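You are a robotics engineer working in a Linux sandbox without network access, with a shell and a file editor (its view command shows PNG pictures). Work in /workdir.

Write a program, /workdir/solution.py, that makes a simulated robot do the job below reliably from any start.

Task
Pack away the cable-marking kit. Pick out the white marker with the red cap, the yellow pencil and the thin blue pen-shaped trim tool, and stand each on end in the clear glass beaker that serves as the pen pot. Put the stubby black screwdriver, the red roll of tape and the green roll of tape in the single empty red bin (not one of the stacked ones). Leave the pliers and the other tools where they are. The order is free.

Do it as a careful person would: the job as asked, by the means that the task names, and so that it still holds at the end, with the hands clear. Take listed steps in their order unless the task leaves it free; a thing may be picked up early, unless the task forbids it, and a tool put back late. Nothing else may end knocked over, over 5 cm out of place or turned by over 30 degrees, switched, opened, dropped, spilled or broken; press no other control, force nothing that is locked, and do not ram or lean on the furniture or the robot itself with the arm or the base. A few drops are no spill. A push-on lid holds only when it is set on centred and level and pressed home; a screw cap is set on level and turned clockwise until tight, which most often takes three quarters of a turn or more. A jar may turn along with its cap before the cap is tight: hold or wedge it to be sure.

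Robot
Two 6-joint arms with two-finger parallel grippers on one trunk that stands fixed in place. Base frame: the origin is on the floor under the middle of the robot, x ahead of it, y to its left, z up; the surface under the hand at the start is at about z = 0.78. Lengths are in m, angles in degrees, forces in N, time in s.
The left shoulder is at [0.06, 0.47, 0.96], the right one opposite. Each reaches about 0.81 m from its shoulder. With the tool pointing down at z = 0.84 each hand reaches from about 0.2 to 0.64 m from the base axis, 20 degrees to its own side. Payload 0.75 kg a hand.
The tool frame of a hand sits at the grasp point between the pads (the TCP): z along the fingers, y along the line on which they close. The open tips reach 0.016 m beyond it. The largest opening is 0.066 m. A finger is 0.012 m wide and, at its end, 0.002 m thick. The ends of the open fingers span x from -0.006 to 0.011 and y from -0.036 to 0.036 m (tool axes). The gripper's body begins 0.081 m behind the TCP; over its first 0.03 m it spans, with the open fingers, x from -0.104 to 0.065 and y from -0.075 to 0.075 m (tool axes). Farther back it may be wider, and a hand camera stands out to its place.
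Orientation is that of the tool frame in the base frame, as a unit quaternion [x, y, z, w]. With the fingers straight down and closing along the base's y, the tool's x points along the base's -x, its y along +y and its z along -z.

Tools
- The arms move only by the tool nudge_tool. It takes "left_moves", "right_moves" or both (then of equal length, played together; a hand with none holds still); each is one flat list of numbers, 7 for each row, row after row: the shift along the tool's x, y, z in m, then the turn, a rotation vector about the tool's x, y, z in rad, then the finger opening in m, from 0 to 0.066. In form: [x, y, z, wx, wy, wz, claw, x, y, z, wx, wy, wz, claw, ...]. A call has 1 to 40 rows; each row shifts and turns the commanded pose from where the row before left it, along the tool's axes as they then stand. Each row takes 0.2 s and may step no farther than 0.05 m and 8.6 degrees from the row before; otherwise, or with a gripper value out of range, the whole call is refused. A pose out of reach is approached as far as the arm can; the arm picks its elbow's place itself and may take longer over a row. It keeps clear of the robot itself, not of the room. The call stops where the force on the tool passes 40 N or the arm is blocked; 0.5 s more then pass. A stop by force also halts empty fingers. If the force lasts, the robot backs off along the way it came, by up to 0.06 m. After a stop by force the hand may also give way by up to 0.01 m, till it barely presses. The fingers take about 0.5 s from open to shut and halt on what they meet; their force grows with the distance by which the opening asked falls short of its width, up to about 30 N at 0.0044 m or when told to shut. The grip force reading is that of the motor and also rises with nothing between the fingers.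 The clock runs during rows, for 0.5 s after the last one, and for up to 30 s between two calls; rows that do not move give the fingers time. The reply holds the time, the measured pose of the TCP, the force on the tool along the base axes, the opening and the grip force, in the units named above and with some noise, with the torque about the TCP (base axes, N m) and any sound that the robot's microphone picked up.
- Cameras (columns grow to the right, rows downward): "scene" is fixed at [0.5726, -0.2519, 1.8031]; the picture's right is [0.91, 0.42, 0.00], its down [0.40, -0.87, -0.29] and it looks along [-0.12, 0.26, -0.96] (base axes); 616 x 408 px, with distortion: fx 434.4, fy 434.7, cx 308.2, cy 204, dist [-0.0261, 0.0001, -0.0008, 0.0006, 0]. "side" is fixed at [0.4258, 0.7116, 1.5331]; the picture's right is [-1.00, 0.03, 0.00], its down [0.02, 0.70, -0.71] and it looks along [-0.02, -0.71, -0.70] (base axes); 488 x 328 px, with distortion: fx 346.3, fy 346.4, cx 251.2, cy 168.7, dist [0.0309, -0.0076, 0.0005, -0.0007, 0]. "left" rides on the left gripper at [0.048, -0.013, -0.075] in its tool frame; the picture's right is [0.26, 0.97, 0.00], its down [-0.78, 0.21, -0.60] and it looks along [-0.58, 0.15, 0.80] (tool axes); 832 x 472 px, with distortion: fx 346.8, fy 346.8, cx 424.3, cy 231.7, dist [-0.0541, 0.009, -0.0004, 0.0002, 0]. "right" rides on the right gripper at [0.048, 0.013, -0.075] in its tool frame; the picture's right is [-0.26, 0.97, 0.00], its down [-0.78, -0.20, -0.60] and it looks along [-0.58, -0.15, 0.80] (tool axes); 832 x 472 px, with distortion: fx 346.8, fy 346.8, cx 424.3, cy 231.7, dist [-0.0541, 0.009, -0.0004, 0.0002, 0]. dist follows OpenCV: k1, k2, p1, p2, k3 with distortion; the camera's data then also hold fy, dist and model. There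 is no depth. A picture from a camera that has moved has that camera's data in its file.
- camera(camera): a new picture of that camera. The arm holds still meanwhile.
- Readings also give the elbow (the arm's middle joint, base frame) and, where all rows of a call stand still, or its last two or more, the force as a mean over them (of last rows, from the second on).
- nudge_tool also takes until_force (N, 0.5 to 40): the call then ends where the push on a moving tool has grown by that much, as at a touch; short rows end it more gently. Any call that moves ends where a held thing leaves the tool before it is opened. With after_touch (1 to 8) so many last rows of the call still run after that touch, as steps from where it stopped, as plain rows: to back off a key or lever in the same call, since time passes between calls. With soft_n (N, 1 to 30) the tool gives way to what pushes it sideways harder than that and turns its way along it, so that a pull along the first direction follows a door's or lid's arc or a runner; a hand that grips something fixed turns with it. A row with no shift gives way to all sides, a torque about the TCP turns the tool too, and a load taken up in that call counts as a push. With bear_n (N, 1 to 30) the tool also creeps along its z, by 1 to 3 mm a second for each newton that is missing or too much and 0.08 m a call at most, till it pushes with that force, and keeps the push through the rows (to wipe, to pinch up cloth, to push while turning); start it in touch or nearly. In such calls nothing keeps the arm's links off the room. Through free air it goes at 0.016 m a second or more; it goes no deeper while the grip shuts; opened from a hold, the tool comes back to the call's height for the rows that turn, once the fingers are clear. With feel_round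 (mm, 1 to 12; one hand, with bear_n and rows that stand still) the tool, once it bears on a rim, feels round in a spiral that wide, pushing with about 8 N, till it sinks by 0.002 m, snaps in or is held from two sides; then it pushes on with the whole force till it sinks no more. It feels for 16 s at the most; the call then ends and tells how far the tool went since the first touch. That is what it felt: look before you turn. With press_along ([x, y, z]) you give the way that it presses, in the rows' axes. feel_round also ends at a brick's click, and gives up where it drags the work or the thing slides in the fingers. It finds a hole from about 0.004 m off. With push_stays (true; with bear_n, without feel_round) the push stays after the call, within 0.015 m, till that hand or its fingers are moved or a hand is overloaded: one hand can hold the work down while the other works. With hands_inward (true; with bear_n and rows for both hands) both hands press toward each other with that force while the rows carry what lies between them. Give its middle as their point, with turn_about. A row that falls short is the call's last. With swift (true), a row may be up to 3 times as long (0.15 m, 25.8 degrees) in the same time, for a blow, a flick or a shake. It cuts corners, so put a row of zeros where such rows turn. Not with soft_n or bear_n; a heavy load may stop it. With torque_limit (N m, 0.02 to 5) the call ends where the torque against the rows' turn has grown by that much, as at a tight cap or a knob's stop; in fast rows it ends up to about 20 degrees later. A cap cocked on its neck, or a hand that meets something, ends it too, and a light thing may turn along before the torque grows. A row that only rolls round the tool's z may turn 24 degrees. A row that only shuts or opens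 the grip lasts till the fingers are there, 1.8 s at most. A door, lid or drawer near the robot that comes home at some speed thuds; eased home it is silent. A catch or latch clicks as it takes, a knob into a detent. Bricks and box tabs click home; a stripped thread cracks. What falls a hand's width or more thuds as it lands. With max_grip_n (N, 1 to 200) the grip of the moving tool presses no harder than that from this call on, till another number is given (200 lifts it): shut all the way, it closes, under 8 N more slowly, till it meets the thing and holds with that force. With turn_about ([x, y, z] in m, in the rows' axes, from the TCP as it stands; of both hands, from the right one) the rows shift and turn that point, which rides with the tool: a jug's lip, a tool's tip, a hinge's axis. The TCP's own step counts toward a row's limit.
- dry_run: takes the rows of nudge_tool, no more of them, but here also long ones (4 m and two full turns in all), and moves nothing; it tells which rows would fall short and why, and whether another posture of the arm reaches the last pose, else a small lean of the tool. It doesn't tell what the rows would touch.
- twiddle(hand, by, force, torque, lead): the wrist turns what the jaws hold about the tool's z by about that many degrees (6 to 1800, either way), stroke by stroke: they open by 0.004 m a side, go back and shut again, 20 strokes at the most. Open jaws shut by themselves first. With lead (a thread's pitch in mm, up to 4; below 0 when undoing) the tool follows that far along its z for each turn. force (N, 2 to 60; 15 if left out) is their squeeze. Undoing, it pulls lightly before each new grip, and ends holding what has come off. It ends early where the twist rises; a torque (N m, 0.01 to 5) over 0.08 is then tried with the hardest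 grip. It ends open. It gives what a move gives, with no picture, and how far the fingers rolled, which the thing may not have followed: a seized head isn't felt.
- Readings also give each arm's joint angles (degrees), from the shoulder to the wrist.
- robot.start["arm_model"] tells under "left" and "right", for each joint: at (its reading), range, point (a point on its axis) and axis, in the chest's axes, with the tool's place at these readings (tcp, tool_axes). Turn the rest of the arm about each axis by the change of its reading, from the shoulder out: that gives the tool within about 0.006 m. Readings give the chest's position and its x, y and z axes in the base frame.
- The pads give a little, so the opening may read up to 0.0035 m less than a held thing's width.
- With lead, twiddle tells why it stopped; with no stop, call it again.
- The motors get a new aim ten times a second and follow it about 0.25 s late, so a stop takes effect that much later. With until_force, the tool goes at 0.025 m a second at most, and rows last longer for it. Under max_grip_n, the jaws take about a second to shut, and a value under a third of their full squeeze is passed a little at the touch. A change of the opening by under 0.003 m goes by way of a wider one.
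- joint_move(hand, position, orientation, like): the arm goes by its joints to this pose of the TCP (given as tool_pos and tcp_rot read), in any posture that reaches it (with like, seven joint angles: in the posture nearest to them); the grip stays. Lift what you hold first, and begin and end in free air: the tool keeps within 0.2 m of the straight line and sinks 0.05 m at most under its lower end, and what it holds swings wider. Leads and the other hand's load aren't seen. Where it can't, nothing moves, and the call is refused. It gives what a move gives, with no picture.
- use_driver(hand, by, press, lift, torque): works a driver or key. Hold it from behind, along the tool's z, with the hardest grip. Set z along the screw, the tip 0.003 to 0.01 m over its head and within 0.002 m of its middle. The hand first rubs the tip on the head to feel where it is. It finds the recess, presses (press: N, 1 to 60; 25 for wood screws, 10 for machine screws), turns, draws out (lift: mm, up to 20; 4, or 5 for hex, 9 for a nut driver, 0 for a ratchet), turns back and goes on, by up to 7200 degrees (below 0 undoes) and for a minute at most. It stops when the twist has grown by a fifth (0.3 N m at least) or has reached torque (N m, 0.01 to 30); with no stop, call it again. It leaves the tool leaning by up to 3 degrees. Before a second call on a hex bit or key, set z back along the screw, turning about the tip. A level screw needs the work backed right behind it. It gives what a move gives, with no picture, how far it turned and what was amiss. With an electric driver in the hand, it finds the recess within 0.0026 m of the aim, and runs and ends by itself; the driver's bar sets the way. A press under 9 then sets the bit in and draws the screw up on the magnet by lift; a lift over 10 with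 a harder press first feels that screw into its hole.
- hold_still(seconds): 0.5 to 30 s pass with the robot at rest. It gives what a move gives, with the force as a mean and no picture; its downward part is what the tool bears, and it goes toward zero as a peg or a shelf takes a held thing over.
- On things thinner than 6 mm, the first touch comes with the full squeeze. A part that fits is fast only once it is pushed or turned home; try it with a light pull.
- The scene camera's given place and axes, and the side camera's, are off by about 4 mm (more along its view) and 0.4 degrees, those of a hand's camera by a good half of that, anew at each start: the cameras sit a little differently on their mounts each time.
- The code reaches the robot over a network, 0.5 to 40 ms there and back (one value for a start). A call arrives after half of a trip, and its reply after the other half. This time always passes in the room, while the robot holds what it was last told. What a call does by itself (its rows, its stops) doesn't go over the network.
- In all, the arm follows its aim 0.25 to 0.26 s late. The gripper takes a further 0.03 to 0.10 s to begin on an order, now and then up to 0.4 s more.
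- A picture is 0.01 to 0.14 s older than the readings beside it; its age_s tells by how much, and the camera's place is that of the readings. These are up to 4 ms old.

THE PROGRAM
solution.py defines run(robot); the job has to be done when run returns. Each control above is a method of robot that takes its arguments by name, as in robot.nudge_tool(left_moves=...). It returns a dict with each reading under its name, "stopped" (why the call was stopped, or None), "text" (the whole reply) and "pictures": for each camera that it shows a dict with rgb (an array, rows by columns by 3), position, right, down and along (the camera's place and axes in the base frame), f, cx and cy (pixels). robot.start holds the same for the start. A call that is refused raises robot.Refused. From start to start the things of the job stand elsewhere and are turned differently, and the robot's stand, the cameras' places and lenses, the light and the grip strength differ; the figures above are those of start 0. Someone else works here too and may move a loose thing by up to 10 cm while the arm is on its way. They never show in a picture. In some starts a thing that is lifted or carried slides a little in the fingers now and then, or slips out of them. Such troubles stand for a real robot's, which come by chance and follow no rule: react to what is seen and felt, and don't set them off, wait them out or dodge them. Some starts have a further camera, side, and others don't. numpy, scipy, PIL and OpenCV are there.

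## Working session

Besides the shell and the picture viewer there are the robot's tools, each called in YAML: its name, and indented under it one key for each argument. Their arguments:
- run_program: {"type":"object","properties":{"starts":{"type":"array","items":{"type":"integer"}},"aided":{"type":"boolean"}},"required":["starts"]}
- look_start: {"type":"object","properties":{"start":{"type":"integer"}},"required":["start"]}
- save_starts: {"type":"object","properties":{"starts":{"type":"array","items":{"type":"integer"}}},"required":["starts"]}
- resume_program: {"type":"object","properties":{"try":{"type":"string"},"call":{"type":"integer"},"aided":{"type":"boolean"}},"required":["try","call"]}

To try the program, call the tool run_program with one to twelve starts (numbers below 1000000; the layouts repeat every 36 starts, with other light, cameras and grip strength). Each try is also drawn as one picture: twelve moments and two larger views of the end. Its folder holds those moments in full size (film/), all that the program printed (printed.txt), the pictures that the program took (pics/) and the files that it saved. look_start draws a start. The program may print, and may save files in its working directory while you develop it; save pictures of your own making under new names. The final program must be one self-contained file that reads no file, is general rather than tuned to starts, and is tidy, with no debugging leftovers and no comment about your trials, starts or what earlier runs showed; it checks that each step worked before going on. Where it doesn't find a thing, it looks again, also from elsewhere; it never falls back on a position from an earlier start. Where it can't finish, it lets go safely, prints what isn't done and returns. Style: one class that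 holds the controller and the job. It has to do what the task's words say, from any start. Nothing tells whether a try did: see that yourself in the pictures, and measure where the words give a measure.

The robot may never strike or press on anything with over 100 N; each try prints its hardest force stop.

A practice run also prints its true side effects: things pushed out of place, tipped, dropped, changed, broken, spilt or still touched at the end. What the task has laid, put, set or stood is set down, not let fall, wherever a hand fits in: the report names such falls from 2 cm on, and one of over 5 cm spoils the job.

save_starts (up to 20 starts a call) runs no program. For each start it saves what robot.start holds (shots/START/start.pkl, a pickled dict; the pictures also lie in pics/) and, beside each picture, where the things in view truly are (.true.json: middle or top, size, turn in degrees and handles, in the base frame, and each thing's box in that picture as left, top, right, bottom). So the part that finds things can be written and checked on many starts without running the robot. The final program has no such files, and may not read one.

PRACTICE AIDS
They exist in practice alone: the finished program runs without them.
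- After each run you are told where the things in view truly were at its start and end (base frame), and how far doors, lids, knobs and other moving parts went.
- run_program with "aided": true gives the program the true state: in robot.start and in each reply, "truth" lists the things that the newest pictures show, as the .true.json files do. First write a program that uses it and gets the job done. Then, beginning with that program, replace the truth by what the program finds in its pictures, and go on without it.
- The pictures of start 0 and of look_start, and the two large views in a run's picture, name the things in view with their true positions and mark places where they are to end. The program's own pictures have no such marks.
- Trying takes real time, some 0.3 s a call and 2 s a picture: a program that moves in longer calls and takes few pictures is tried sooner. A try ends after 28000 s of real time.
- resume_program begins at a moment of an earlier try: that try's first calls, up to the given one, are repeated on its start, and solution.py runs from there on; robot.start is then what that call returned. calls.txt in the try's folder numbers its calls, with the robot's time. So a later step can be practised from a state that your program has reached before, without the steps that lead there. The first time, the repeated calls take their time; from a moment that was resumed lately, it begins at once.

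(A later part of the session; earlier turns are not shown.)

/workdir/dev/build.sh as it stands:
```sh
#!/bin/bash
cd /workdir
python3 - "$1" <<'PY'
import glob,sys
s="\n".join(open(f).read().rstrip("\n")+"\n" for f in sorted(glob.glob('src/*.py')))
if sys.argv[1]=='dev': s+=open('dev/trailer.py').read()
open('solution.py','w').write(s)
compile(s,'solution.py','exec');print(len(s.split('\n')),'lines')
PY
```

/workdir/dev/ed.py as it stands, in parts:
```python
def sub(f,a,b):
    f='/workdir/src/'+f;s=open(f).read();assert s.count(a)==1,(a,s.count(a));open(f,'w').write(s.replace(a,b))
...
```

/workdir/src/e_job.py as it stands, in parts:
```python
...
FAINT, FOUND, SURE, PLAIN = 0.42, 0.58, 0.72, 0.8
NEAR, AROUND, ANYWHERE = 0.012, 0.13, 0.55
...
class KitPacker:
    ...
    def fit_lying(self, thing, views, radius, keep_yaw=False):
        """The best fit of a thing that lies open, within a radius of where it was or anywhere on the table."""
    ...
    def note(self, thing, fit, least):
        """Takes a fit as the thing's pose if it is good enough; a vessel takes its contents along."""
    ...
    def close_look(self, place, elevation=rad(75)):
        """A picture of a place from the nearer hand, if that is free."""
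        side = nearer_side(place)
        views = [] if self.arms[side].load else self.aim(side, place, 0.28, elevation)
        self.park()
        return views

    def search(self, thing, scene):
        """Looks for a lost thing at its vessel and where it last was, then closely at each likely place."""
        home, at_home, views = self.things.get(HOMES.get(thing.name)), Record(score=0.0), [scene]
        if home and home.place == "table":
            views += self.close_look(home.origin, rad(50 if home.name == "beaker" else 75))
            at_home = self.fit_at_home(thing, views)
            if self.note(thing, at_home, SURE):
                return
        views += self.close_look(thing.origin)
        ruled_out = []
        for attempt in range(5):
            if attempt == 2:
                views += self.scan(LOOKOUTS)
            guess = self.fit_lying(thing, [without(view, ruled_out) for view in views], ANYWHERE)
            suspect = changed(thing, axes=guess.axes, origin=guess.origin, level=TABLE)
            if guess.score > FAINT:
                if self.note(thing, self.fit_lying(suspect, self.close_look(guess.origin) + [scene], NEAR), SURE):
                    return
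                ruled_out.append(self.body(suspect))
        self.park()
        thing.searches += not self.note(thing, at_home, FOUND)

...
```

```bash
cd /workdir; cat src/d_plan.py; cat dev/trailer.py; cat dev/ed.py
```

```text
# ---------------------------------------------------------------- planning

DETOUR, POOR, HOPELESS = 2.5, 10.0, 40.0


def placed(points, axes, origin):
    """Points or spheres of a body, carried to its pose."""
    return np.c_[points[:, :3] @ axes.T + origin, points[:, 3:]]


def excess(value, allowed, scale):
    return (max(0.0, value - allowed) / scale) ** 2


def clearance(obstacles, spheres, shifts=((0, 0, 0),)):
    """Least gap between obstacle points and spheres that are moved through some shifts."""
    centres = spheres[:, :3] + np.array(shifts)[:, None]
    return min((obstacles.query(centres, distance_upper_bound=0.065)[0] - spheres[:, 3]).min(), 0.029)


def crowding(gap, wanted):
    return 4 * excess(wanted, gap, wanted) + excess(0.003, gap, 0.0009)


def cheapest(cost, seeds, steps, effort=2):
    """Descends from the best few seeds; cost(params, bound) may stop counting at the bound."""
    ranked = [(np.inf, None)] * effort
    for seed in np.array(seeds, float):
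        ranked = sorted(ranked + [(cost(seed, ranked[-1][0]), seed)], key=lambda entry: entry[0])[:effort]
    strides = np.vstack([scale * np.diag(steps) for scale in (1, 1, 0.5, 0.5, 0.25)])
    skews = np.random.default_rng(0).normal(size=(30 * (effort - 2), len(steps)))
    strides = np.vstack([strides, skews * steps * np.linspace(0.6, 0.15, len(skews))[:, None]])
    results = []
    for value, params in ranked:
        for stride in strides:
            for trial in (params + stride, params - stride):
                trial_value = cost(trial, value)
                if trial_value < value:
                    value, params = trial_value, trial
                    break
        results.append((value, params))
    return min(results, key=lambda entry: entry[0])


def grasp_pose(thing, option):
    """Tool pose, opening and own cost of one way to grasp a thing that lies level."""
    shape = thing.shape
    along, width, tip_height, cost = option.grip
    if shape.kind == "tape":
        level = pointing(option.yaw)
        point = thing.origin + along * level[:, 1]
    else:
        level = pointing(bearing(thing.axes[:, 0]) + option.yaw)
        point = thing.origin + along * thing.axes[:, 0]
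    pitched = level @ rot(1, option.pitch)
    axes = turn(option.cant * level[:, 0]) @ pitched
    opening = round(min(OPEN, width + 0.02), 3)
    tips = np.array([(x, y * opening / 2, 0.016) for x, y in product((-0.005, 0.005), (-1, 1))])
    tip = tips[np.argmin(tips @ axes[2])]
    lowest = thing.origin[2] - shape.rest + tip_height
    tcp = point - 0.002 * axes[:, 0] + axes[:, 2] * (lowest - tip @ axes[2] - point[2]) / axes[2, 2]
    around = opening == OPEN
    entry = 0.008 * UP - 0.03 * heading(bearing(axes[:, 2])) if around else 0.022 * UP
    cost += (option.pitch / rad(24 if shape.kind == "pen" else 40)) ** 2
    cost += (option.cant / rad({"pen": 9, "tape": 14}.get(shape.kind, 18))) ** 2
    hold = Record(axes=pitched.T @ thing.axes,
                  origin=axes.T @ (point - tcp) + pitched.T @ (thing.origin - point), width=width)
    return Record(option=option, tcp=tcp, axes=axes, opening=opening, tip=tip, around=around, hold=hold, cost=cost,
                  entry=entry, hover=entry + 0.055 * (UP - axes[:, 2] * [1, 1, 0]), rise=entry + 0.055 * UP)


def grasp_options(shape):
    """Where to pinch, the hand's yaw, and its pitch and cant from upright."""
    if shape.kind == "tape":
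        walls = [Grip(sign * (TAPE_RADIUS + HOLE_RADIUS) / 2, 0.015, 0.003, 0.0) for sign in (1, -1)]
        around = Grip(0.0, 2 * TAPE_RADIUS, 0.003, 2.5)
        ways = [*product(walls, range(0, 360, 30), range(-24, 25, 8), (0, -8, 8, -16, 16)),
                *product([around], range(0, 360, 15), range(-55, -19, 5), (0,))]
    else:
        steepest = 35 if shape.kind == "screwdriver" else 14
        ways = product(shape.grips, (0, 180), range(-40, 41, 8), range(-steepest, steepest + 1, 7))
    return [Record(grip=grip, yaw=rad(yaw), pitch=rad(pitch), cant=rad(cant)) for grip, yaw, pitch, cant in ways]


def hook_site(side, tape):
    """Ways to hook the shut fingertips over a tape's near wall: the pull's bearing, and azimuth, tilt and roll."""
    def pose_of(params):
        pull, axes = -0.07 * heading(params[0]), pointing(*params[1:])
        tip = tape.origin + 0.1 * pull + (TAPE_HEIGHT / 2 - 0.005) * UP
        cost = (params[2] / rad(40)) ** 2 + ((params[0] - params[1]) / rad(25)) ** 2
        return Record(tcp=tip - 0.016 * axes[:, 2], axes=axes, pull=pull, hover=0.5 * pull + 0.06 * UP, cost=cost)

    outward = bearing(tape.origin - SHOULDER[side])
    seeds = [(outward + rad(swing), outward + rad(swing / 2), rad(tilt), rad(roll))
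             for swing, tilt, roll in product(range(-30, 31, 15), range(20, 61, 8), range(0, 360, 30))]
    return Record(pose_of=pose_of, seeds=seeds, steps=(0.12, 0.12, 0.06, 0.2))


def beaker_site(side, shape, hold, pot):
    """Ways to stand a held pen in the beaker: azimuth, lean, its foot's place, and its height over the floor.

    The way in slants so that the foot passes through the middle of the rim.
    """
    down = hold.axes[:, 0] * np.sign(hold.axes[:, 0] @ hold.origin)
    foot = hold.origin + shape.half * down
    radius = shape.spheres[0, 3]

    def pose_of(params):
        azimuth, lean, along, across, gap = params
        axes = pointing(azimuth, np.arctan2(abs(down[0]), down[2]) - lean, 0.0 if down[0] > 0 else np.pi)
        aside = along * heading(azimuth) + across * heading(azimuth + np.pi / 2)
        spot = pot.origin + aside + (BEAKER_FLOOR + gap + radius * abs(np.sin(lean))) * UP
        cost = ((gap / 0.012) ** 2 + excess(0.003, gap, 0.001) + excess(rad(10), lean, rad(12))
                + excess(np.hypot(along, across), 0.026 - radius, 0.002))
        return Record(tcp=spot - axes @ foot, axes=axes, cost=cost, rise=0.115 * UP - 1.1 * aside)

    outward = bearing(pot.origin - SHOULDER[side])
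    seeds = [(outward + rad(swing), rad(10), along, across, 0.012) for swing, (along, across)
             in product(range(-60, 61, 15), ((-0.008, 0.0), (-0.008, -0.014), (-0.008, 0.014), (0.008, 0.0)))]
    return Record(pose_of=pose_of, seeds=seeds, steps=(0.15, 0.1, 0.006, 0.005, 0.004))


def lying_pose(side, shape, hold, spot, yaw, tilt, roll, gap):
    """Tool pose that holds a thing a gap above a spot, and how far the thing then falls."""
    outward = bearing(spot - SHOULDER[side])
    axes = rot(2, outward) @ rot(1, -tilt) @ rot(0, roll) @ rot(2, yaw - outward)
    height = gap - (shape.spheres[:, :3] @ axes[2] - shape.spheres[:, 3]).min()
    tool = axes @ hold.axes.T
    return spot + height * UP - tool @ hold.origin, tool, height - shape.rest


def bin_site(side, shape, hold, box, contents):
    """Ways to lay a held thing in the bin, on its floor or on a tape: place, yaw, tilt, roll and gap."""
    tapes = [thing.origin for thing in contents if thing.shape.kind == "tape"]
    overlap = 0.058 if shape.kind == "tape" else 0.045

    def pose_of(params):
        across, along, yaw, tilt, roll, gap = params
        spot = box.origin + box.axes @ [across, along, BIN_FLOOR]
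        cost = excess(abs(across), 0.025, 0.003) + excess(abs(along + 0.01), 0.055, 0.003) + excess(0.002, gap, 0.001)
        under = [centre for centre in tapes if np.hypot(*(centre - spot)[:2]) < overlap]
        if under:
            spot[2] = max(centre[2] for centre in under) + TAPE_HEIGHT / 2
            off = min(np.hypot(*(centre - spot)[:2]) for centre in under if centre[2] > spot[2] - TAPE_HEIGHT)
            cost += (off / 0.012) ** 2 + ((spot[2] - TABLE - BIN_FLOOR) / TAPE_HEIGHT) ** 2
        elif shape.kind == "tape":
            cost += 1.5 * ramp(along, -0.048, -0.02) * (1 - 0.5 * ramp(along, 0.0, 0.025)) * (not tapes)
        if shape.kind == "screwdriver":
            tip = [across, along, 0.0] + 0.072 * heading(yaw) @ box.axes
            cost += excess(abs(tip[0]), 0.036, 0.004) + excess(abs(tip[1]), 0.08, 0.005)
        tcp, axes, fall = lying_pose(side, shape, hold, spot, yaw, tilt, roll, gap)
        cost += min((fall / 0.009) ** 2, abs(fall) / 0.004) + excess(fall, 0.035, 0.003)
        return Record(tcp=tcp, axes=axes, cost=cost, rise=0.095 * UP)

    closing = bearing(box.axes[:, 1]) - bearing(hold.axes[1]) + (0 if shape.kind == "tape" else np.pi / 2)
    places = [(0.0, along) for along in (-0.05, -0.02, 0.005, 0.03)]
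    places += [((centre - box.origin) @ box.axes)[:2] for centre in tapes]
    slants = ((0, 0, 0.005), (14, 0, 0.01), (26, 0, 0.016), (24, 14, 0.008), (24, -14, 0.008))
    seeds = [(*place, closing + flip, rad(tilt), rad(roll), gap)
             for place, flip, (tilt, roll, gap) in product(places, (0, np.pi), slants)]
    return Record(pose_of=pose_of, seeds=seeds, steps=(0.004, 0.007, 0.2, 0.1, 0.1, 0.005))


def table_site(side, shape, hold, spots, spot_cost):
    """Ways to lay a held thing on the bare table, to be picked up again: place, yaw and tilt."""
    def pose_of(params):
        spot = np.array([*params[:2], TABLE])
        tcp, axes, fall = lying_pose(side, shape, hold, spot, *params[2:], 0.0, 0.001)
        cost = spot_cost(spot) + min((fall / 0.005) ** 2, 4 + abs(fall) / 0.004)
        return Record(tcp=tcp, axes=axes, cost=cost, rise=0.06 * UP)

    seeds = [(*spot[:2], rad(yaw), rad(tilt))
             for tilt, spot, yaw in product((0, 35, -35, 70, -70), spots, range(0, 360, 45))]
    return Record(pose_of=pose_of, seeds=seeds, steps=(0.01, 0.01, 0.3, 0.08))


# ================================================================ DEV TRAILER
import pickle as _pickle, time as _time, traceback as _tb
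_LOG = []
_TXT = open("log.txt", "w")
def _say(*a):
    print(*a, file=_TXT); _TXT.flush()
class _Proxy:
    def __init__(self, robot):
        self._r = robot; self.start = robot.start; self.Refused = robot.Refused; self.t = 0.0; self.n = 0; self.truth = {}
        self._note(robot.start)
    def _note(self, rep):
        self.truth = rep.get("truth") or self.truth
    def __getattr__(self, name):
        f = getattr(self._r, name)
        def call(**kw):
            self.n += 1
            try:
                rep = f(**kw)
            except self.Refused as e:
                _say("   REFUSED", name, e); _LOG.append((name, kw, str(e))); raise
            self.t = rep.get("time_s", self.t); self._note(rep)
            r = dict(rep)
            if r.get("pictures"):
                r["pictures"] = {c: {**p, "rgb": cv2.imencode(".png", p["rgb"])[1]} for c, p in r["pictures"].items()}
            _LOG.append((name, kw, r))
            if rep.get("stopped"): _say("   STOP", self.n, rep["stopped"])
            txt = rep.get("text", "")
            for line in txt.split("\n"):
                if "sound" in line or "heard" in line or "thud" in line: _say("   SOUND", self.n, line)
            return rep
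        return call
_TN = {"marker": "marker pen", "beaker": "lab beaker", "pencil": "pencil", "trim tool": "trim tool", "screwdriver": "stubby screwdriver",
       "bin": "stacking parts bin", "red tape": "insulating tape", "green tape": "insulating tape"}
def _err(K, thing):
    c = [t for t in (K.robot.truth or []) if t["name"] == _TN[thing.name]]
    if not c: return ""
    o = thing.origin + (0.026 * thing.axes[:, 0] if thing.name == "screwdriver" else 0)
    t = min(c, key=lambda t: np.linalg.norm(np.array(t["centre"]) - o))
    return "err %s tilt %s" % (np.round((o - np.array(t["centre"])) * 1e3).astype(int), t.get("tilt"))
def _wrap(owner, name, after):
    g = owner is None
    f = globals()[name] if g else getattr(owner, name, None)
    if f is None: return
    def w(*a, **k):
        t0 = _time.process_time(); r = f(*a, **k); after(r, _time.process_time() - t0, *a, **k); return r
    if g: globals()[name] = w
    else: setattr(owner, name, w)
_last = {}
_mm = lambda v: np.round(np.asarray(v) * 1e3, 1)
_wrap(None, "find_lying", lambda r, dt, *a, **k: _last.update(fit=r))
_wrap(None, "find_held", lambda r, dt, views, shape, tcp, axes, hold, *a, **k: _say("   held", shape.colour, "%.2f sh %.2f" % (r.score, r.shown), _mm(r.params[:3]), "swing %.1f" % np.degrees(r.params[3])))
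0 and _wrap(None, "find_standing", lambda r, dt, views, shape, *a, **k: _say("   leaning", shape.colour, "%.2f sh %.2f" % (r.score, r.shown), np.round(r.params, 3)))
_wrap(None, "match_grain", lambda r, dt, view, ref, pivot, search: _say("   grain", _last["K"].robot.n, search, "NONE" if r is None else "%.2f shift %s" % (r.likeness, _mm(r.position + r.axes.T @ view.axes @ (pivot - view.position) - pivot)), "%.1fs" % dt))
def _fit(tag):
    return lambda r, dt, K, thing, views, *a, **k: _say("   " + tag, thing.name, r.place, len(views), *a, "%.2f sh %.2f" % (r.score, r.shown), _mm(r.origin), "yaw %.0f" % np.degrees(bearing(r.axes[:, 0])), _err(K, Record(name=thing.name, origin=r.origin, axes=r.axes)), "%.1fs" % dt)
_wrap(KitPacker, "fit_lying", _fit("table"))
_wrap(KitPacker, "fit_at_home", _fit("home"))
_VIEWS = {}
_wrap(KitPacker, "look", lambda v, dt, K, camera: _VIEWS.update({K.robot.n: (v.position, v.axes, v.wood_tone, cv2.imencode(".png", np.uint8(v.shown))[1], {n: (t.place, t.axes.copy(), t.origin.copy()) for n, t in K.things.items()},
      {s: (K.tool(s), a.load and a.load.name, a.hold and (a.hold.axes.copy(), a.hold.origin.copy(), a.hold.width), a.opening) for s, a in K.arms.items()})}))
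def _rel(r, dt, K, side, thing, hold, goal, obstacles, earlier=None):
    if K.arms[side].load: _say("  release", goal, "%.1f" % r.cost, np.round(r.params, 3), "%.1fs" % dt)
_wrap(KitPacker, "plan_release", _rel)
def _held(K, side):
    arm = K.arms[side]
    if not arm.load: return ""
    tcp, axes = K.tool(side)
    return "HOLD " + _err(K, Record(name=arm.load.name, origin=tcp + axes @ arm.hold.origin, axes=axes @ arm.hold.axes))
def _plan(r, dt, K, thing, goal, *a, **k):
    if r.cost == np.inf: return _say("  plan", thing.name, goal, "none")
    _say("  plan", thing.name, goal, r.side, "%.1f+%.1f" % (r.cost - r.release.cost, r.release.cost), "w%.0f p%.0f c%.0f" % (r.grasp.hold.width * 1e3, np.degrees(r.grasp.option.pitch), np.degrees(r.grasp.option.cant)), np.round(r.release.params, 3), "%.1fs" % dt)
_wrap(KitPacker, "plan_move", _plan)
def _glide(r, dt, K, side, tcp, axes, *a, **k):
    p, R = K.tool(side)
    _say("   glide", K.robot.n, side[0], "to", _mm(tcp), "off", _mm(p - tcp), "%.1f deg" % np.degrees(np.linalg.norm(turn_of(R @ axes.T))), "Fz", K.reading[side + "_force"][2], "w", K.reading[side + "_gripper_width"], _held(K, side))
_wrap(KitPacker, "glide", _glide)
_wrap(KitPacker, "travel", _glide)
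_wrap(KitPacker, "relax", lambda r, dt, K, side: _say("   relax", K.robot.n, _mm(K.tool(side)[0]), K.reading[side + "_force"], K.reading[side + "_gripper_force"]))
_wrap(KitPacker, "way_up", lambda r, dt, K, side, grasp: _say("   way", _mm(r[-1]), "edge gap", _mm(K.load(side)[:, 0].min() - K.edge.mean())))
_wrap(KitPacker, "feel_table", lambda r, dt, K, side, grasp: r and _say("   touch", side, _mm((K.tool(side)[0] + K.tool(side)[1] @ grasp.tip)[2] - TABLE), "w%.0f" % (grasp.hold.width * 1e3)))
_wrap(KitPacker, "grip", lambda r, dt, K, side, opening, *a, **k: _say("   grip", K.robot.n, side[0], opening, "->", r, K.reading[side + "_gripper_force"], "F", K.reading[side + "_force"]))
def _enter(name, text):
    f = getattr(KitPacker, name, None)
    if f is None: return
    def w(K, *a, **k):
        _say("%s t=%.0f n=%d" % (name.upper(), K.robot.t, K.robot.n), text(K, *a, **k)); return f(K, *a, **k)
    setattr(KitPacker, name, w)
_enter("pick", lambda K, plan: "%s %s > %s" % (plan.thing.name, plan.side, plan.release.goal))
_enter("put", lambda K, side, earlier, *a: "%s %s" % (side, earlier.goal))
_enter("take_stock", lambda K, *a: "")
_enter("back_off", lambda K, *a: "")
_enter("search", lambda K, thing, *a: thing.name)
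_enter("lay_aside", lambda K, side, *a: side)
_enter("confirm", lambda K, side, thing: thing.name)
_print = print
def print(*a, **k):
    if "file" in k or not str(a[0]).startswith("trying"): _print(*a, **k)
    if "file" not in k: _print("PRINT", *a, file=_TXT)
def run(robot):
    proxy = _Proxy(robot); K = _last["K"] = KitPacker(proxy)
    try:
        K.work()
    except Exception:
        _say(_tb.format_exc()); _print(_tb.format_exc()[-600:])
    finally:
        for side in SIDES: _say(side, np.round(np.degrees(K.arms[side].errors[:6]), 1), _mm(K.arms[side].errors[6:12]), np.round(np.degrees(K.arms[side].errors[12:]), 1))
        _say("END t=%.0f cpu=%.0f" % (proxy.t, _time.process_time()))
        _pickle.dump((robot.start, _LOG), open("log.pkl", "wb")); _pickle.dump(_VIEWS, open("views.pkl", "wb"))
_enter("drag", lambda K, plan: "%s %s" % (plan.thing.name, plan.side))
_wrap(KitPacker, "plan_drag", lambda r, dt, K, tape: _say("  plan drag %.1f" % r.cost, _mm(r.hook.pull), np.round(r.hook.axes[:, 2], 2), "%.1fs" % dt))
def sub(f,a,b):
    f='/workdir/src/'+f;s=open(f).read();assert s.count(a)==1,(a,s.count(a));open(f,'w').write(s.replace(a,b))
def cut(f,a,b,new):
    f='/workdir/src/'+f;s=open(f).read();i=s.index(a);j=s.index(b,i) if b else len(s);open(f,'w').write(s[:i]+new+s[j:])
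```

```bash
cd /workdir/dev; python3 - <<'E'
from ed import *
sub('e_job.py','''                if self.note(thing, self.fit_lying(suspect, self.close_look(guess.origin) + [scene], NEAR), SURE):
                    return
''','''                close = self.close_look(guess.origin)
                for seen, least in ((close + [scene], SURE), (close, PLAIN)):
                    if seen and self.note(thing, self.fit_lying(suspect, seen, NEAR), least):
                        return
''')
E
cd ..; dev/build.sh dev; awk 'length>120' solution.py | head -3 | cut -c1-80
```

```text
1854 lines
        self._r = robot; self.start = robot.start; self.Refused = robot.Refused;
_TN = {"marker": "marker pen", "beaker": "lab beaker", "pencil": "pencil", "trim
_wrap(None, "find_held", lambda r, dt, views, shape, tcp, axes, hold, *a, **k: _
```

run_program:
  starts: [170,171,172,173,174,175,176,177,178,179,180,181]

```text
start 170: the program ran to its end; ended at 907 s after 273 calls; force stops 0; side effects: stubby is still touched; picture: runs/023_start170/film.png
truly, at the start (base frame, m): marker pen middle [0.448, 0.305, 0.789], turned -69.0 degrees; lab beaker middle [0.517, 0.078, 0.827], turned -42.0 degrees; pencil middle [0.353, 0.26, 0.783], turned 27.0 degrees; trim tool middle [0.397, 0.1, 0.783], turned 34.0 degrees; stubby screwdriver middle [0.357, -0.266, 0.796], turned -20.0 degrees; stacking parts bin middle [0.331, -0.067, 0.82], turned 62.0 degrees; insulating tape middle [0.484, -0.311, 0.789], turned -51.0 degrees; insulating tape middle [0.572, 0.254, 0.789], turned 11.0 degrees; nine volt battery middle [0.61, -0.12, 0.804], turned -102.0 degrees
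truly, at the end (base frame, m): marker pen middle [0.527, 0.092, 0.851], turned -173.0 degrees; lab beaker middle [0.517, 0.078, 0.827], turned -42.0 degrees; pencil middle [0.526, 0.07, 0.838], turned -26.0 degrees; trim tool middle [0.532, 0.076, 0.84], turned -83.0 degrees; stubby screwdriver middle [0.213, -0.223, 0.816], turned 171.0 degrees; stacking parts bin middle [0.331, -0.067, 0.82], turned 62.0 degrees; insulating tape middle [0.376, -0.09, 0.792], turned -68.0 degrees; insulating tape middle [0.305, -0.057, 0.792], turned -38.0 degrees; black test probe middle [0.43, -0.644, 0.79], turned -87.0 degrees; red test probe middle [0.43, -0.671, 0.79], turned -87.0 degrees; glass fuse middle [0.58, -0.45, 0.783], turned -20.0 degrees
truly, parts that move: spray button slides from 0 (shut) to 6 (open) mm: -0 at the start, -0 to -0 on the way, -0 at the end
not done: the screwdriver is not in the bin

start 171: the program ran to its end; ended at 446 s after 169 calls; force stops 0; side effects: none; picture: runs/023_start171/film.png
truly, at the start (base frame, m): marker pen middle [0.376, 0.203, 0.789], turned 172.0 degrees; lab beaker middle [0.474, 0.012, 0.827], turned -144.0 degrees; pencil middle [0.29, -0.002, 0.783], turned -67.0 degrees; trim tool middle [0.326, 0.057, 0.783], turned 97.0 degrees; stubby screwdriver middle [0.46, -0.378, 0.796], turned -120.0 degrees; stacking parts bin middle [0.33, -0.162, 0.82], turned 96.0 degrees; insulating tape middle [0.517, -0.181, 0.789], turned -70.0 degrees; insulating tape middle [0.659, 0.146, 0.789], turned -81.0 degrees
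truly, at the end (base frame, m): marker pen middle [0.471, 0.015, 0.852], turned 126.0 degrees; lab beaker middle [0.474, 0.012, 0.827], turned -144.0 degrees; pencil middle [0.482, 0.009, 0.837], turned 19.0 degrees; trim tool middle [0.467, 0.003, 0.838], turned 167.0 degrees; stubby screwdriver middle [0.344, -0.161, 0.818], turned -173.0 degrees; stacking parts bin middle [0.33, -0.162, 0.82], turned 96.0 degrees; insulating tape middle [0.308, -0.168, 0.792], turned -11.0 degrees; insulating tape middle [0.375, -0.157, 0.792], turned -70.0 degrees; blackened fuse middle [0.57, -0.45, 0.783], turned 10.0 degrees; black test probe middle [0.43, -0.744, 0.79], turned -87.0 degrees
truly, parts that move: spray button slides from 0 (shut) to 6 (open) mm: -0 at the start, -0 to -0 on the way, -0 at the end

start 172: the program ran to its end; ended at 473 s after 173 calls; force stops 0; side effects: none; picture: runs/023_start172/film.png
truly, at the start (base frame, m): marker pen middle [0.519, 0.365, 0.789], turned 34.0 degrees; lab beaker middle [0.56, 0.102, 0.827], turned -177.0 degrees; pencil middle [0.402, 0.285, 0.783], turned -169.0 degrees; trim tool middle [0.331, 0.143, 0.783], turned -14.0 degrees; stubby screwdriver middle [0.436, -0.17, 0.796], turned 143.0 degrees; stacking parts bin middle [0.484, -0.017, 0.82], turned -96.0 degrees; insulating tape middle [0.463, -0.272, 0.789], turned -36.0 degrees; insulating tape middle [0.58, 0.206, 0.789], turned -63.0 degrees
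truly, at the end (base frame, m): marker pen middle [0.565, 0.089, 0.85], turned 158.0 degrees; lab beaker middle [0.56, 0.102, 0.827], turned -177.0 degrees; pencil middle [0.575, 0.106, 0.841], turned -136.0 degrees; trim tool middle [0.575, 0.095, 0.842], turned -93.0 degrees; stubby screwdriver middle [0.467, -0.006, 0.817], turned 31.0 degrees; stacking parts bin middle [0.484, -0.017, 0.82], turned -96.0 degrees; insulating tape middle [0.506, -0.009, 0.792], turned 39.0 degrees; insulating tape middle [0.435, -0.025, 0.792], turned 173.0 degrees; black test probe middle [0.48, -0.644, 0.79], turned -87.0 degrees; red test probe middle [0.48, -0.672, 0.79], turned -87.0 degrees
truly, parts that move: spray button slides from 0 (shut) to 6 (open) mm: -0 at the start, -0 to -0 on the way, -0 at the end

start 173: the program ran to its end; ended at 475 s after 173 calls; force stops 0; side effects: none; picture: runs/023_start173/film.png
truly, at the start (base frame, m): marker pen middle [0.503, 0.275, 0.789], turned 26.0 degrees; lab beaker middle [0.516, 0.085, 0.827], turned 120.0 degrees; pencil middle [0.336, 0.216, 0.783], turned 45.0 degrees; trim tool middle [0.361, 0.015, 0.783], turned 127.0 degrees; stubby screwdriver middle [0.386, -0.37, 0.796], turned 92.0 degrees; stacking parts bin middle [0.391, -0.119, 0.82], turned 102.0 degrees; insulating tape middle [0.564, -0.187, 0.789], turned 118.0 degrees; insulating tape middle [0.603, 0.182, 0.789], turned -88.0 degrees
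truly, at the end (base frame, m): marker pen middle [0.527, 0.079, 0.85], turned -146.0 degrees; lab beaker middle [0.516, 0.085, 0.827], turned 120.0 degrees; pencil middle [0.533, 0.087, 0.842], turned -53.0 degrees; trim tool middle [0.517, 0.093, 0.837], turned -134.0 degrees; stubby screwdriver middle [0.389, -0.119, 0.819], turned 11.0 degrees; stacking parts bin middle [0.391, -0.119, 0.82], turned 102.0 degrees; insulating tape middle [0.367, -0.125, 0.792], turned 104.0 degrees; insulating tape middle [0.435, -0.106, 0.792], turned -78.0 degrees; black test probe middle [0.48, -0.694, 0.79], turned -87.0 degrees
truly, parts that move: spray button slides from 0 (shut) to 6 (open) mm: -0 at the start, -0 to -0 on the way, -0 at the end

start 174: the program ran to its end; ended at 454 s after 172 calls; force stops 0; side effects: none; picture: runs/023_start174/film.png
truly, at the start (base frame, m): marker pen middle [0.418, 0.246, 0.789], turned -83.0 degrees; lab beaker middle [0.519, 0.193, 0.827], turned 68.0 degrees; pencil middle [0.271, 0.286, 0.783], turned 43.0 degrees; trim tool middle [0.454, 0.047, 0.783], turned 71.0 degrees; stubby screwdriver middle [0.438, -0.292, 0.796], turned 88.0 degrees; stacking parts bin middle [0.369, -0.108, 0.82], turned 179.0 degrees; insulating tape middle [0.506, -0.17, 0.789], turned 152.0 degrees; insulating tape middle [0.624, 0.257, 0.789], turned 84.0 degrees; nine volt battery middle [0.61, -0.12, 0.804], turned -102.0 degrees
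truly, at the end (base frame, m): marker pen middle [0.51, 0.213, 0.852], turned -30.0 degrees; lab beaker middle [0.519, 0.193, 0.827], turned 68.0 degrees; pencil middle [0.527, 0.191, 0.837], turned -104.0 degrees; trim tool middle [0.528, 0.205, 0.838], turned -132.0 degrees; stubby screwdriver middle [0.372, -0.099, 0.819], turned -89.0 degrees; stacking parts bin middle [0.369, -0.108, 0.82], turned 179.0 degrees; insulating tape middle [0.362, -0.14, 0.792], turned 125.0 degrees; insulating tape middle [0.373, -0.07, 0.792], turned -161.0 degrees; black test probe middle [0.43, -0.644, 0.79], turned -87.0 degrees; red test probe middle [0.43, -0.672, 0.79], turned -87.0 degrees
truly, parts that move: spray button slides from 0 (shut) to 6 (open) mm: -0 at the start, -0 to -0 on the way, -0 at the end

start 175: the program ran to its end; ended at 473 s after 172 calls; force stops 0; side effects: none; picture: runs/023_start175/film.png
truly, at the start (base frame, m): marker pen middle [0.441, 0.356, 0.789], turned 127.0 degrees; lab beaker middle [0.461, 0.132, 0.827], turned 82.0 degrees; pencil middle [0.281, 0.27, 0.783], turned 109.0 degrees; trim tool middle [0.295, 0.007, 0.783], turned 162.0 degrees; stubby screwdriver middle [0.375, -0.298, 0.796], turned -72.0 degrees; stacking parts bin middle [0.447, -0.057, 0.82], turned -113.0 degrees; insulating tape middle [0.515, -0.203, 0.789], turned 5.0 degrees; insulating tape middle [0.558, 0.232, 0.789], turned 70.0 degrees; pliers middle [0.673, 0.128, 0.788], turned 18.0 degrees; nine volt battery middle [0.61, -0.12, 0.804], turned -102.0 degrees
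truly, at the end (base frame, m): marker pen middle [0.459, 0.117, 0.85], turned 145.0 degrees; lab beaker middle [0.461, 0.132, 0.827], turned 82.0 degrees; pencil middle [0.469, 0.113, 0.843], turned -123.0 degrees; trim tool middle [0.466, 0.133, 0.837], turned -141.0 degrees; stubby screwdriver middle [0.458, -0.053, 0.818], turned 156.0 degrees; stacking parts bin middle [0.447, -0.057, 0.82], turned -113.0 degrees; insulating tape middle [0.482, -0.065, 0.792], turned 61.0 degrees; insulating tape middle [0.41, -0.05, 0.792], turned -6.0 degrees; black test probe middle [0.43, -0.644, 0.79], turned -87.0 degrees; red test probe middle [0.43, -0.671, 0.79], turned -87.0 degrees; glass fuse middle [0.58, -0.45, 0.783], turned -20.0 degrees
truly, parts that move: spray button slides from 0 (shut) to 6 (open) mm: -0 at the start, -0 to -0 on the way, -0 at the end

start 176: the program ran to its end; ended at 458 s after 168 calls; force stops 0; side effects: none; picture: runs/023_start176/film.png
truly, at the start (base frame, m): marker pen middle [0.345, 0.269, 0.789], turned 159.0 degrees; lab beaker middle [0.412, 0.024, 0.827], turned -2.0 degrees; pencil middle [0.321, 0.171, 0.783], turned -63.0 degrees; trim tool middle [0.329, 0.009, 0.783], turned -9.0 degrees; stubby screwdriver middle [0.387, -0.243, 0.796], turned -139.0 degrees; stacking parts bin middle [0.396, -0.125, 0.82], turned 88.0 degrees; insulating tape middle [0.447, -0.371, 0.789], turned -29.0 degrees; insulating tape middle [0.567, 0.145, 0.789], turned 91.0 degrees; nine volt battery middle [0.61, -0.22, 0.804], turned -102.0 degrees; power resistor middle [0.59, -0.35, 0.785], turned -75.0 degrees
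truly, at the end (base frame, m): marker pen middle [0.42, 0.014, 0.849], turned 121.0 degrees; lab beaker middle [0.412, 0.024, 0.827], turned -2.0 degrees; pencil middle [0.427, 0.026, 0.838], turned -30.0 degrees; trim tool middle [0.329, 0.009, 0.783], turned -9.0 degrees; stubby screwdriver middle [0.421, -0.117, 0.818], turned -177.0 degrees; stacking parts bin middle [0.396, -0.125, 0.82], turned 88.0 degrees; insulating tape middle [0.448, -0.12, 0.792], turned 118.0 degrees; insulating tape middle [0.364, -0.132, 0.792], turned -24.0 degrees; black test probe middle [0.43, -0.744, 0.79], turned -87.0 degrees; blackened fuse middle [0.57, -0.45, 0.783], turned 10.0 degrees
truly, parts that move: spray button slides from 0 (shut) to 6 (open) mm: -0 at the start, -0 to -0 on the way, -0 at the end
not done: the trim tool is not in the beaker

start 177: the program ran to its end; ended at 523 s after 201 calls; force stops 0; side effects: none; picture: runs/023_start177/film.png
truly, at the start (base frame, m): marker pen middle [0.491, 0.282, 0.789], turned -79.0 degrees; lab beaker middle [0.431, 0.064, 0.827], turned 7.0 degrees; pencil middle [0.357, 0.191, 0.783], turned 41.0 degrees; trim tool middle [0.322, 0.028, 0.783], turned 125.0 degrees; stubby screwdriver middle [0.396, -0.325, 0.796], turned 99.0 degrees; stacking parts bin middle [0.457, -0.109, 0.82], turned 102.0 degrees; insulating tape middle [0.519, -0.255, 0.789], turned 150.0 degrees; insulating tape middle [0.635, 0.206, 0.789], turned 159.0 degrees; nine volt battery middle [0.66, -0.17, 0.804], turned -102.0 degrees
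truly, at the end (base frame, m): marker pen middle [0.449, 0.066, 0.851], turned -125.0 degrees; lab beaker middle [0.431, 0.064, 0.827], turned 7.0 degrees; pencil middle [0.436, 0.077, 0.84], turned -64.0 degrees; trim tool middle [0.446, 0.075, 0.842], turned -45.0 degrees; stubby screwdriver middle [0.461, -0.108, 0.819], turned 12.0 degrees; stacking parts bin middle [0.457, -0.109, 0.82], turned 102.0 degrees; insulating tape middle [0.436, -0.111, 0.792], turned -171.0 degrees; insulating tape middle [0.506, -0.094, 0.792], turned 176.0 degrees; black test probe middle [0.48, -0.694, 0.79], turned -87.0 degrees
truly, parts that move: spray button slides from 0 (shut) to 6 (open) mm: -0 at the start, -0 to -0 on the way, -0 at the end

start 178: the program ran to its end; ended at 467 s after 174 calls; force stops 0; side effects: none; picture: runs/023_start178/film.png
truly, at the start (base frame, m): marker pen middle [0.496, 0.347, 0.789], turned -69.0 degrees; lab beaker middle [0.462, 0.121, 0.827], turned -102.0 degrees; pencil middle [0.31, 0.271, 0.783], turned 173.0 degrees; trim tool middle [0.283, 0.125, 0.783], turned 36.0 degrees; stubby screwdriver middle [0.359, -0.283, 0.796], turned 63.0 degrees; stacking parts bin middle [0.457, -0.071, 0.82], turned 158.0 degrees; insulating tape middle [0.458, -0.306, 0.789], turned -153.0 degrees; insulating tape middle [0.69, 0.24, 0.789], turned -32.0 degrees; nine volt battery middle [0.61, -0.12, 0.804], turned -102.0 degrees; power resistor middle [0.59, -0.25, 0.785], turned -75.0 degrees
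truly, at the end (base frame, m): marker pen middle [0.45, 0.108, 0.851], turned 89.0 degrees; lab beaker middle [0.462, 0.121, 0.827], turned -102.0 degrees; pencil middle [0.469, 0.115, 0.837], turned -93.0 degrees; trim tool middle [0.464, 0.107, 0.839], turned 172.0 degrees; stubby screwdriver middle [0.456, -0.07, 0.838], turned 68.0 degrees; stacking parts bin middle [0.457, -0.071, 0.82], turned 158.0 degrees; insulating tape middle [0.444, -0.094, 0.811], turned -154.0 degrees; insulating tape middle [0.446, -0.094, 0.792], turned -69.0 degrees; black test probe middle [0.43, -0.644, 0.79], turned -87.0 degrees; red test probe middle [0.43, -0.672, 0.79], turned -87.0 degrees; glass fuse middle [0.58, -0.45, 0.783], turned -20.0 degrees
truly, parts that move: spray button slides from 0 (shut) to 6 (open) mm: -0 at the start, -0 to -0 on the way, -0 at the end

start 179: the program ran to its end; ended at 449 s after 171 calls; force stops 0; side effects: none; picture: runs/023_start179/film.png
truly, at the start (base frame, m): marker pen middle [0.384, 0.366, 0.789], turned 35.0 degrees; lab beaker middle [0.517, 0.102, 0.827], turned 53.0 degrees; pencil middle [0.348, 0.213, 0.783], turned -136.0 degrees; trim tool middle [0.333, 0.063, 0.783], turned -76.0 degrees; stubby screwdriver middle [0.484, -0.175, 0.796], turned -159.0 degrees; stacking parts bin middle [0.323, -0.139, 0.82], turned 88.0 degrees; insulating tape middle [0.483, -0.311, 0.789], turned 164.0 degrees; insulating tape middle [0.546, 0.251, 0.789], turned -107.0 degrees; nine volt battery middle [0.61, -0.12, 0.804], turned -102.0 degrees
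truly, at the end (base frame, m): marker pen middle [0.529, 0.09, 0.85], turned 69.0 degrees; lab beaker middle [0.517, 0.102, 0.827], turned 53.0 degrees; pencil middle [0.51, 0.102, 0.836], turned -2.0 degrees; trim tool middle [0.513, 0.093, 0.839], turned 71.0 degrees; stubby screwdriver middle [0.346, -0.142, 0.818], turned -173.0 degrees; stacking parts bin middle [0.323, -0.139, 0.82], turned 88.0 degrees; insulating tape middle [0.301, -0.137, 0.792], turned -112.0 degrees; insulating tape middle [0.372, -0.14, 0.792], turned -114.0 degrees; black test probe middle [0.43, -0.644, 0.79], turned -87.0 degrees; red test probe middle [0.43, -0.672, 0.79], turned -87.0 degrees; glass fuse middle [0.58, -0.45, 0.783], turned -20.0 degrees
truly, parts that move: spray button slides from 0 (shut) to 6 (open) mm: -0 at the start, -0 to -0 on the way, -0 at the end

start 180: the program ran to its end; ended at 405 s after 151 calls; force stops 0; side effects: none; picture: runs/023_start180/film.png
truly, at the start (base frame, m): marker pen middle [0.511, 0.299, 0.789], turned 94.0 degrees; lab beaker middle [0.47, 0.14, 0.827], turned -11.0 degrees; pencil middle [0.464, 0.281, 0.783], turned 2.0 degrees; trim tool middle [0.387, 0.096, 0.783], turned 180.0 degrees; stubby screwdriver middle [0.451, -0.178, 0.796], turned -61.0 degrees; stacking parts bin middle [0.48, -0.05, 0.82], turned -90.0 degrees; insulating tape middle [0.522, -0.28, 0.789], turned 172.0 degrees; insulating tape middle [0.617, 0.241, 0.789], turned 46.0 degrees
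truly, at the end (base frame, m): marker pen middle [0.47, 0.122, 0.851], turned 147.0 degrees; lab beaker middle [0.47, 0.14, 0.827], turned -11.0 degrees; pencil middle [0.479, 0.117, 0.843], turned -133.0 degrees; trim tool middle [0.478, 0.139, 0.837], turned -139.0 degrees; stubby screwdriver middle [0.465, -0.047, 0.819], turned 29.0 degrees; stacking parts bin middle [0.48, -0.05, 0.82], turned -90.0 degrees; insulating tape middle [0.51, -0.044, 0.792], turned -132.0 degrees; insulating tape middle [0.441, -0.06, 0.792], turned -61.0 degrees; black test probe middle [0.48, -0.644, 0.79], turned -87.0 degrees; red test probe middle [0.48, -0.672, 0.79], turned -87.0 degrees
truly, parts that move: spray button slides from 0 (shut) to 6 (open) mm: -0 at the start, -0 to -0 on the way, -0 at the end

start 181: the program ran to its end; ended at 427 s after 164 calls; force stops 0; side effects: none; picture: runs/023_start181/film.png
truly, at the start (base frame, m): marker pen middle [0.315, 0.15, 0.789], turned -177.0 degrees; lab beaker middle [0.461, 0.009, 0.827], turned -19.0 degrees; pencil middle [0.422, 0.183, 0.783], turned 20.0 degrees; trim tool middle [0.346, 0.016, 0.783], turned 52.0 degrees; stubby screwdriver middle [0.306, -0.417, 0.796], turned 119.0 degrees; stacking parts bin middle [0.336, -0.109, 0.82], turned -86.0 degrees; insulating tape middle [0.488, -0.329, 0.789], turned 132.0 degrees; insulating tape middle [0.648, 0.131, 0.789], turned 104.0 degrees
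truly, at the end (base frame, m): marker pen middle [0.45, 0.013, 0.851], turned -58.0 degrees; lab beaker middle [0.461, 0.009, 0.827], turned -19.0 degrees; pencil middle [0.47, 0.008, 0.837], turned -131.0 degrees; trim tool middle [0.462, -0.004, 0.84], turned 165.0 degrees; stubby screwdriver middle [0.309, -0.111, 0.819], turned 4.0 degrees; stacking parts bin middle [0.336, -0.109, 0.82], turned -86.0 degrees; insulating tape middle [0.358, -0.11, 0.792], turned -141.0 degrees; insulating tape middle [0.287, -0.113, 0.792], turned -14.0 degrees; black test probe middle [0.43, -0.744, 0.79], turned -87.0 degrees; blackened fuse middle [0.57, -0.45, 0.783], turned 10.0 degrees
truly, parts that move: spray button slides from 0 (shut) to 6 (open) mm: -0 at the start, -0 to -0 on the way, -0 at the end
```

```bash
cd /workdir/runs; grep -nE "PRINT|STOP|SEARCH|PICK|DRAG|plan|LAY|SOUND|END" 023_start170/log.txt | cut -c1-170 | head -80; echo; grep -nE "PRINT|STOP|SEARCH|PICK|DRAG|plan|LAY|SOUND|END|trim" 023_start176/log.txt | cut -c1-170 | head -70
```

```text
25:  plan green tape bin left 0.5+0.9 w15 p-8 c-8 [-3.000e-03  2.600e-02  5.508e+00  0.000e+00  0.000e+00  2.000e-03] 9.1s
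26:PICK t=36 n=14 green tape left > bin
63:  plan red tape bin right 0.5+0.7 w15 p-8 c8 [ 0.006 -0.05  -0.219  0.029  0.143  0.002] 13.6s
64:PICK t=85 n=34 red tape right > bin
101:  plan screwdriver bin right 0.1+3.6 w34 p8 c0 [ 0.     0.028  5.782  0.    -0.15   0.008] 11.3s
102:PICK t=138 n=54 screwdriver right > bin
115:   STOP 62 stopped in row 7 (right hand): the held thing left the tool; the commanded pose is now the measured one
116:PRINT trying again: stopped in row 7 (right hand): the held thing left the tool; the commanded pose is now the measured one
127:SEARCH t=177 n=69 screwdriver
168:  plan trim tool beaker left 1.0+0.6 w7 p0 c-7 [-0.716  0.225 -0.012  0.     0.008] 6.4s
169:PICK t=349 n=106 trim tool left > beaker
181:PRINT trying again: the trim tool is not between the fingers
192:SEARCH t=383 n=121 screwdriver
233:  plan trim tool beaker left 0.1+0.7 w7 p-8 c0 [ 0.394  0.279 -0.008 -0.008  0.006] 3.6s
234:PICK t=545 n=158 trim tool left > beaker
280:SEARCH t=609 n=185 screwdriver
321:  plan pencil beaker left 0.1+0.7 w7 p-8 c0 [ 0.365  0.298 -0.017 -0.001  0.005] 6.2s
322:PICK t=771 n=222 pencil left > beaker
369:  plan marker beaker left 0.0+1.5 w18 p0 c0 [ 0.294  0.175 -0.008  0.012  0.007] 10.9s
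370:PICK t=836 n=249 marker left > beaker
414:PRINT not done: the screwdriver is not in the bin
417:END t=907 cpu=356

13:   table trim tool table 1 0.55 0.87 sh 1.00 [325.3  24.2 783. ] yaw -99  0.7s
24:   table trim tool table 1 0.012 0.91 sh 1.00 [325.   24.2 783. ] yaw -99  0.2s
28:SEARCH t=43 n=14 screwdriver
38:  plan green tape bin left 0.6+4.6 w15 p-8 c8 [-7.000e-03  4.400e-02  4.086e+00  5.010e-01  3.930e-01  2.000e-03] 12.0s
39:  plan green tape table left 1.1+11.7 w15 p-16 c-8 [0.505 0.005 4.385 0.316] 13.2s
40:PICK t=85 n=23 green tape left > bin
74:   table trim tool table 1 0.012 0.91 sh 1.00 [325.   24.2 783. ] yaw -99  0.2s
78:  plan red tape bin right 1.3+0.2 w15 p-8 c-8 [ 6.000e-03 -5.100e-02  2.476e+00 -4.100e-02  1.900e-02  2.000e-03] 7.8s
79:PICK t=151 n=43 red tape right > bin
113:   table trim tool table 1 0.012 0.91 sh 1.00 [325.   24.2 783. ] yaw -99  0.2s
117:  plan screwdriver bin right 3.4+1.3 w6 p0 c14 [ 5.000e-03 -5.100e-02  9.481e+00 -7.400e-02  6.500e-02  3.000e-03] 5.9s
118:  plan screwdriver table right 3.5+19.5 w6 p8 c14 [ 0.685 -0.169  5.873  0.711] 8.7s
119:PICK t=200 n=63 screwdriver right > bin
153:   table trim tool table 1 0.012 0.91 sh 1.00 [325.   24.2 783. ] yaw -99  0.2s
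157:  plan trim tool beaker none
158:  plan trim tool table none
159:  plan pencil beaker left 19.7+0.4 w7 p-24 c-14 [ 0.332  0.225 -0.004 -0.006  0.003] 2.3s
160:  plan pencil table left 19.7+0.3 w7 p-24 c-14 [0.46  0.326 0.635 0.   ] 2.3s
161:  plan marker beaker left 0.0+0.1 w18 p0 c0 [-0.904  0.175 -0.012  0.     0.003] 1.5s
162:PICK t=254 n=83 marker left > beaker
202:   table trim tool table 1 0.012 0.91 sh 1.00 [325.   24.2 783. ] yaw -99  0.1s
206:  plan trim tool beaker none
207:  plan trim tool table none
208:  plan pencil beaker left 7.6+1.2 w7 p40 c14 [-0.94   0.175 -0.011  0.016  0.006] 6.2s
209:  plan pencil table left 7.0+0.1 w7 p32 c14 [0.353 0.38  2.842 0.   ] 2.2s
210:PICK t=317 n=109 pencil left > beaker
223:PRINT trying again: the pencil is not between the fingers
230:   table trim tool table 1 0.012 0.91 sh 1.00 [325.   24.2 783. ] yaw -99  0.2s
234:  plan trim tool beaker none
235:  plan trim tool table none
236:  plan pencil beaker left 8.8+1.8 w7 p-16 c-14 [-1.635  0.14  -0.017  0.012  0.005] 4.9s
237:  plan pencil table left 8.8+0.1 w7 p-16 c-14 [0.391 0.305 2.731 0.   ] 1.8s
238:PICK t=354 n=125 pencil left > beaker
251:PRINT trying again: the pencil is not between the fingers
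258:   table trim tool table 1 0.012 0.91 sh 1.00 [325.   24.2 783. ] yaw -99  0.2s
262:  plan trim tool beaker none
263:  plan trim tool table none
264:  plan pencil beaker left 28.7+1.3 w7 p8 c14 [-0.92   0.141 -0.01   0.017  0.006] 5.5s
265:  plan pencil table left 28.7+0.1 w7 p8 c14 [ 0.36   0.377 -0.3    0.   ] 1.9s
266:PICK t=390 n=141 pencil left > beaker
309:   table trim tool table 1 0.012 0.91 sh 1.00 [325.   24.2 783. ] yaw -99  0.2s
313:  plan trim tool beaker none
314:  plan trim tool table none
315:PRINT not done: the trim tool is not in the beaker
318:END t=458 cpu=199
```

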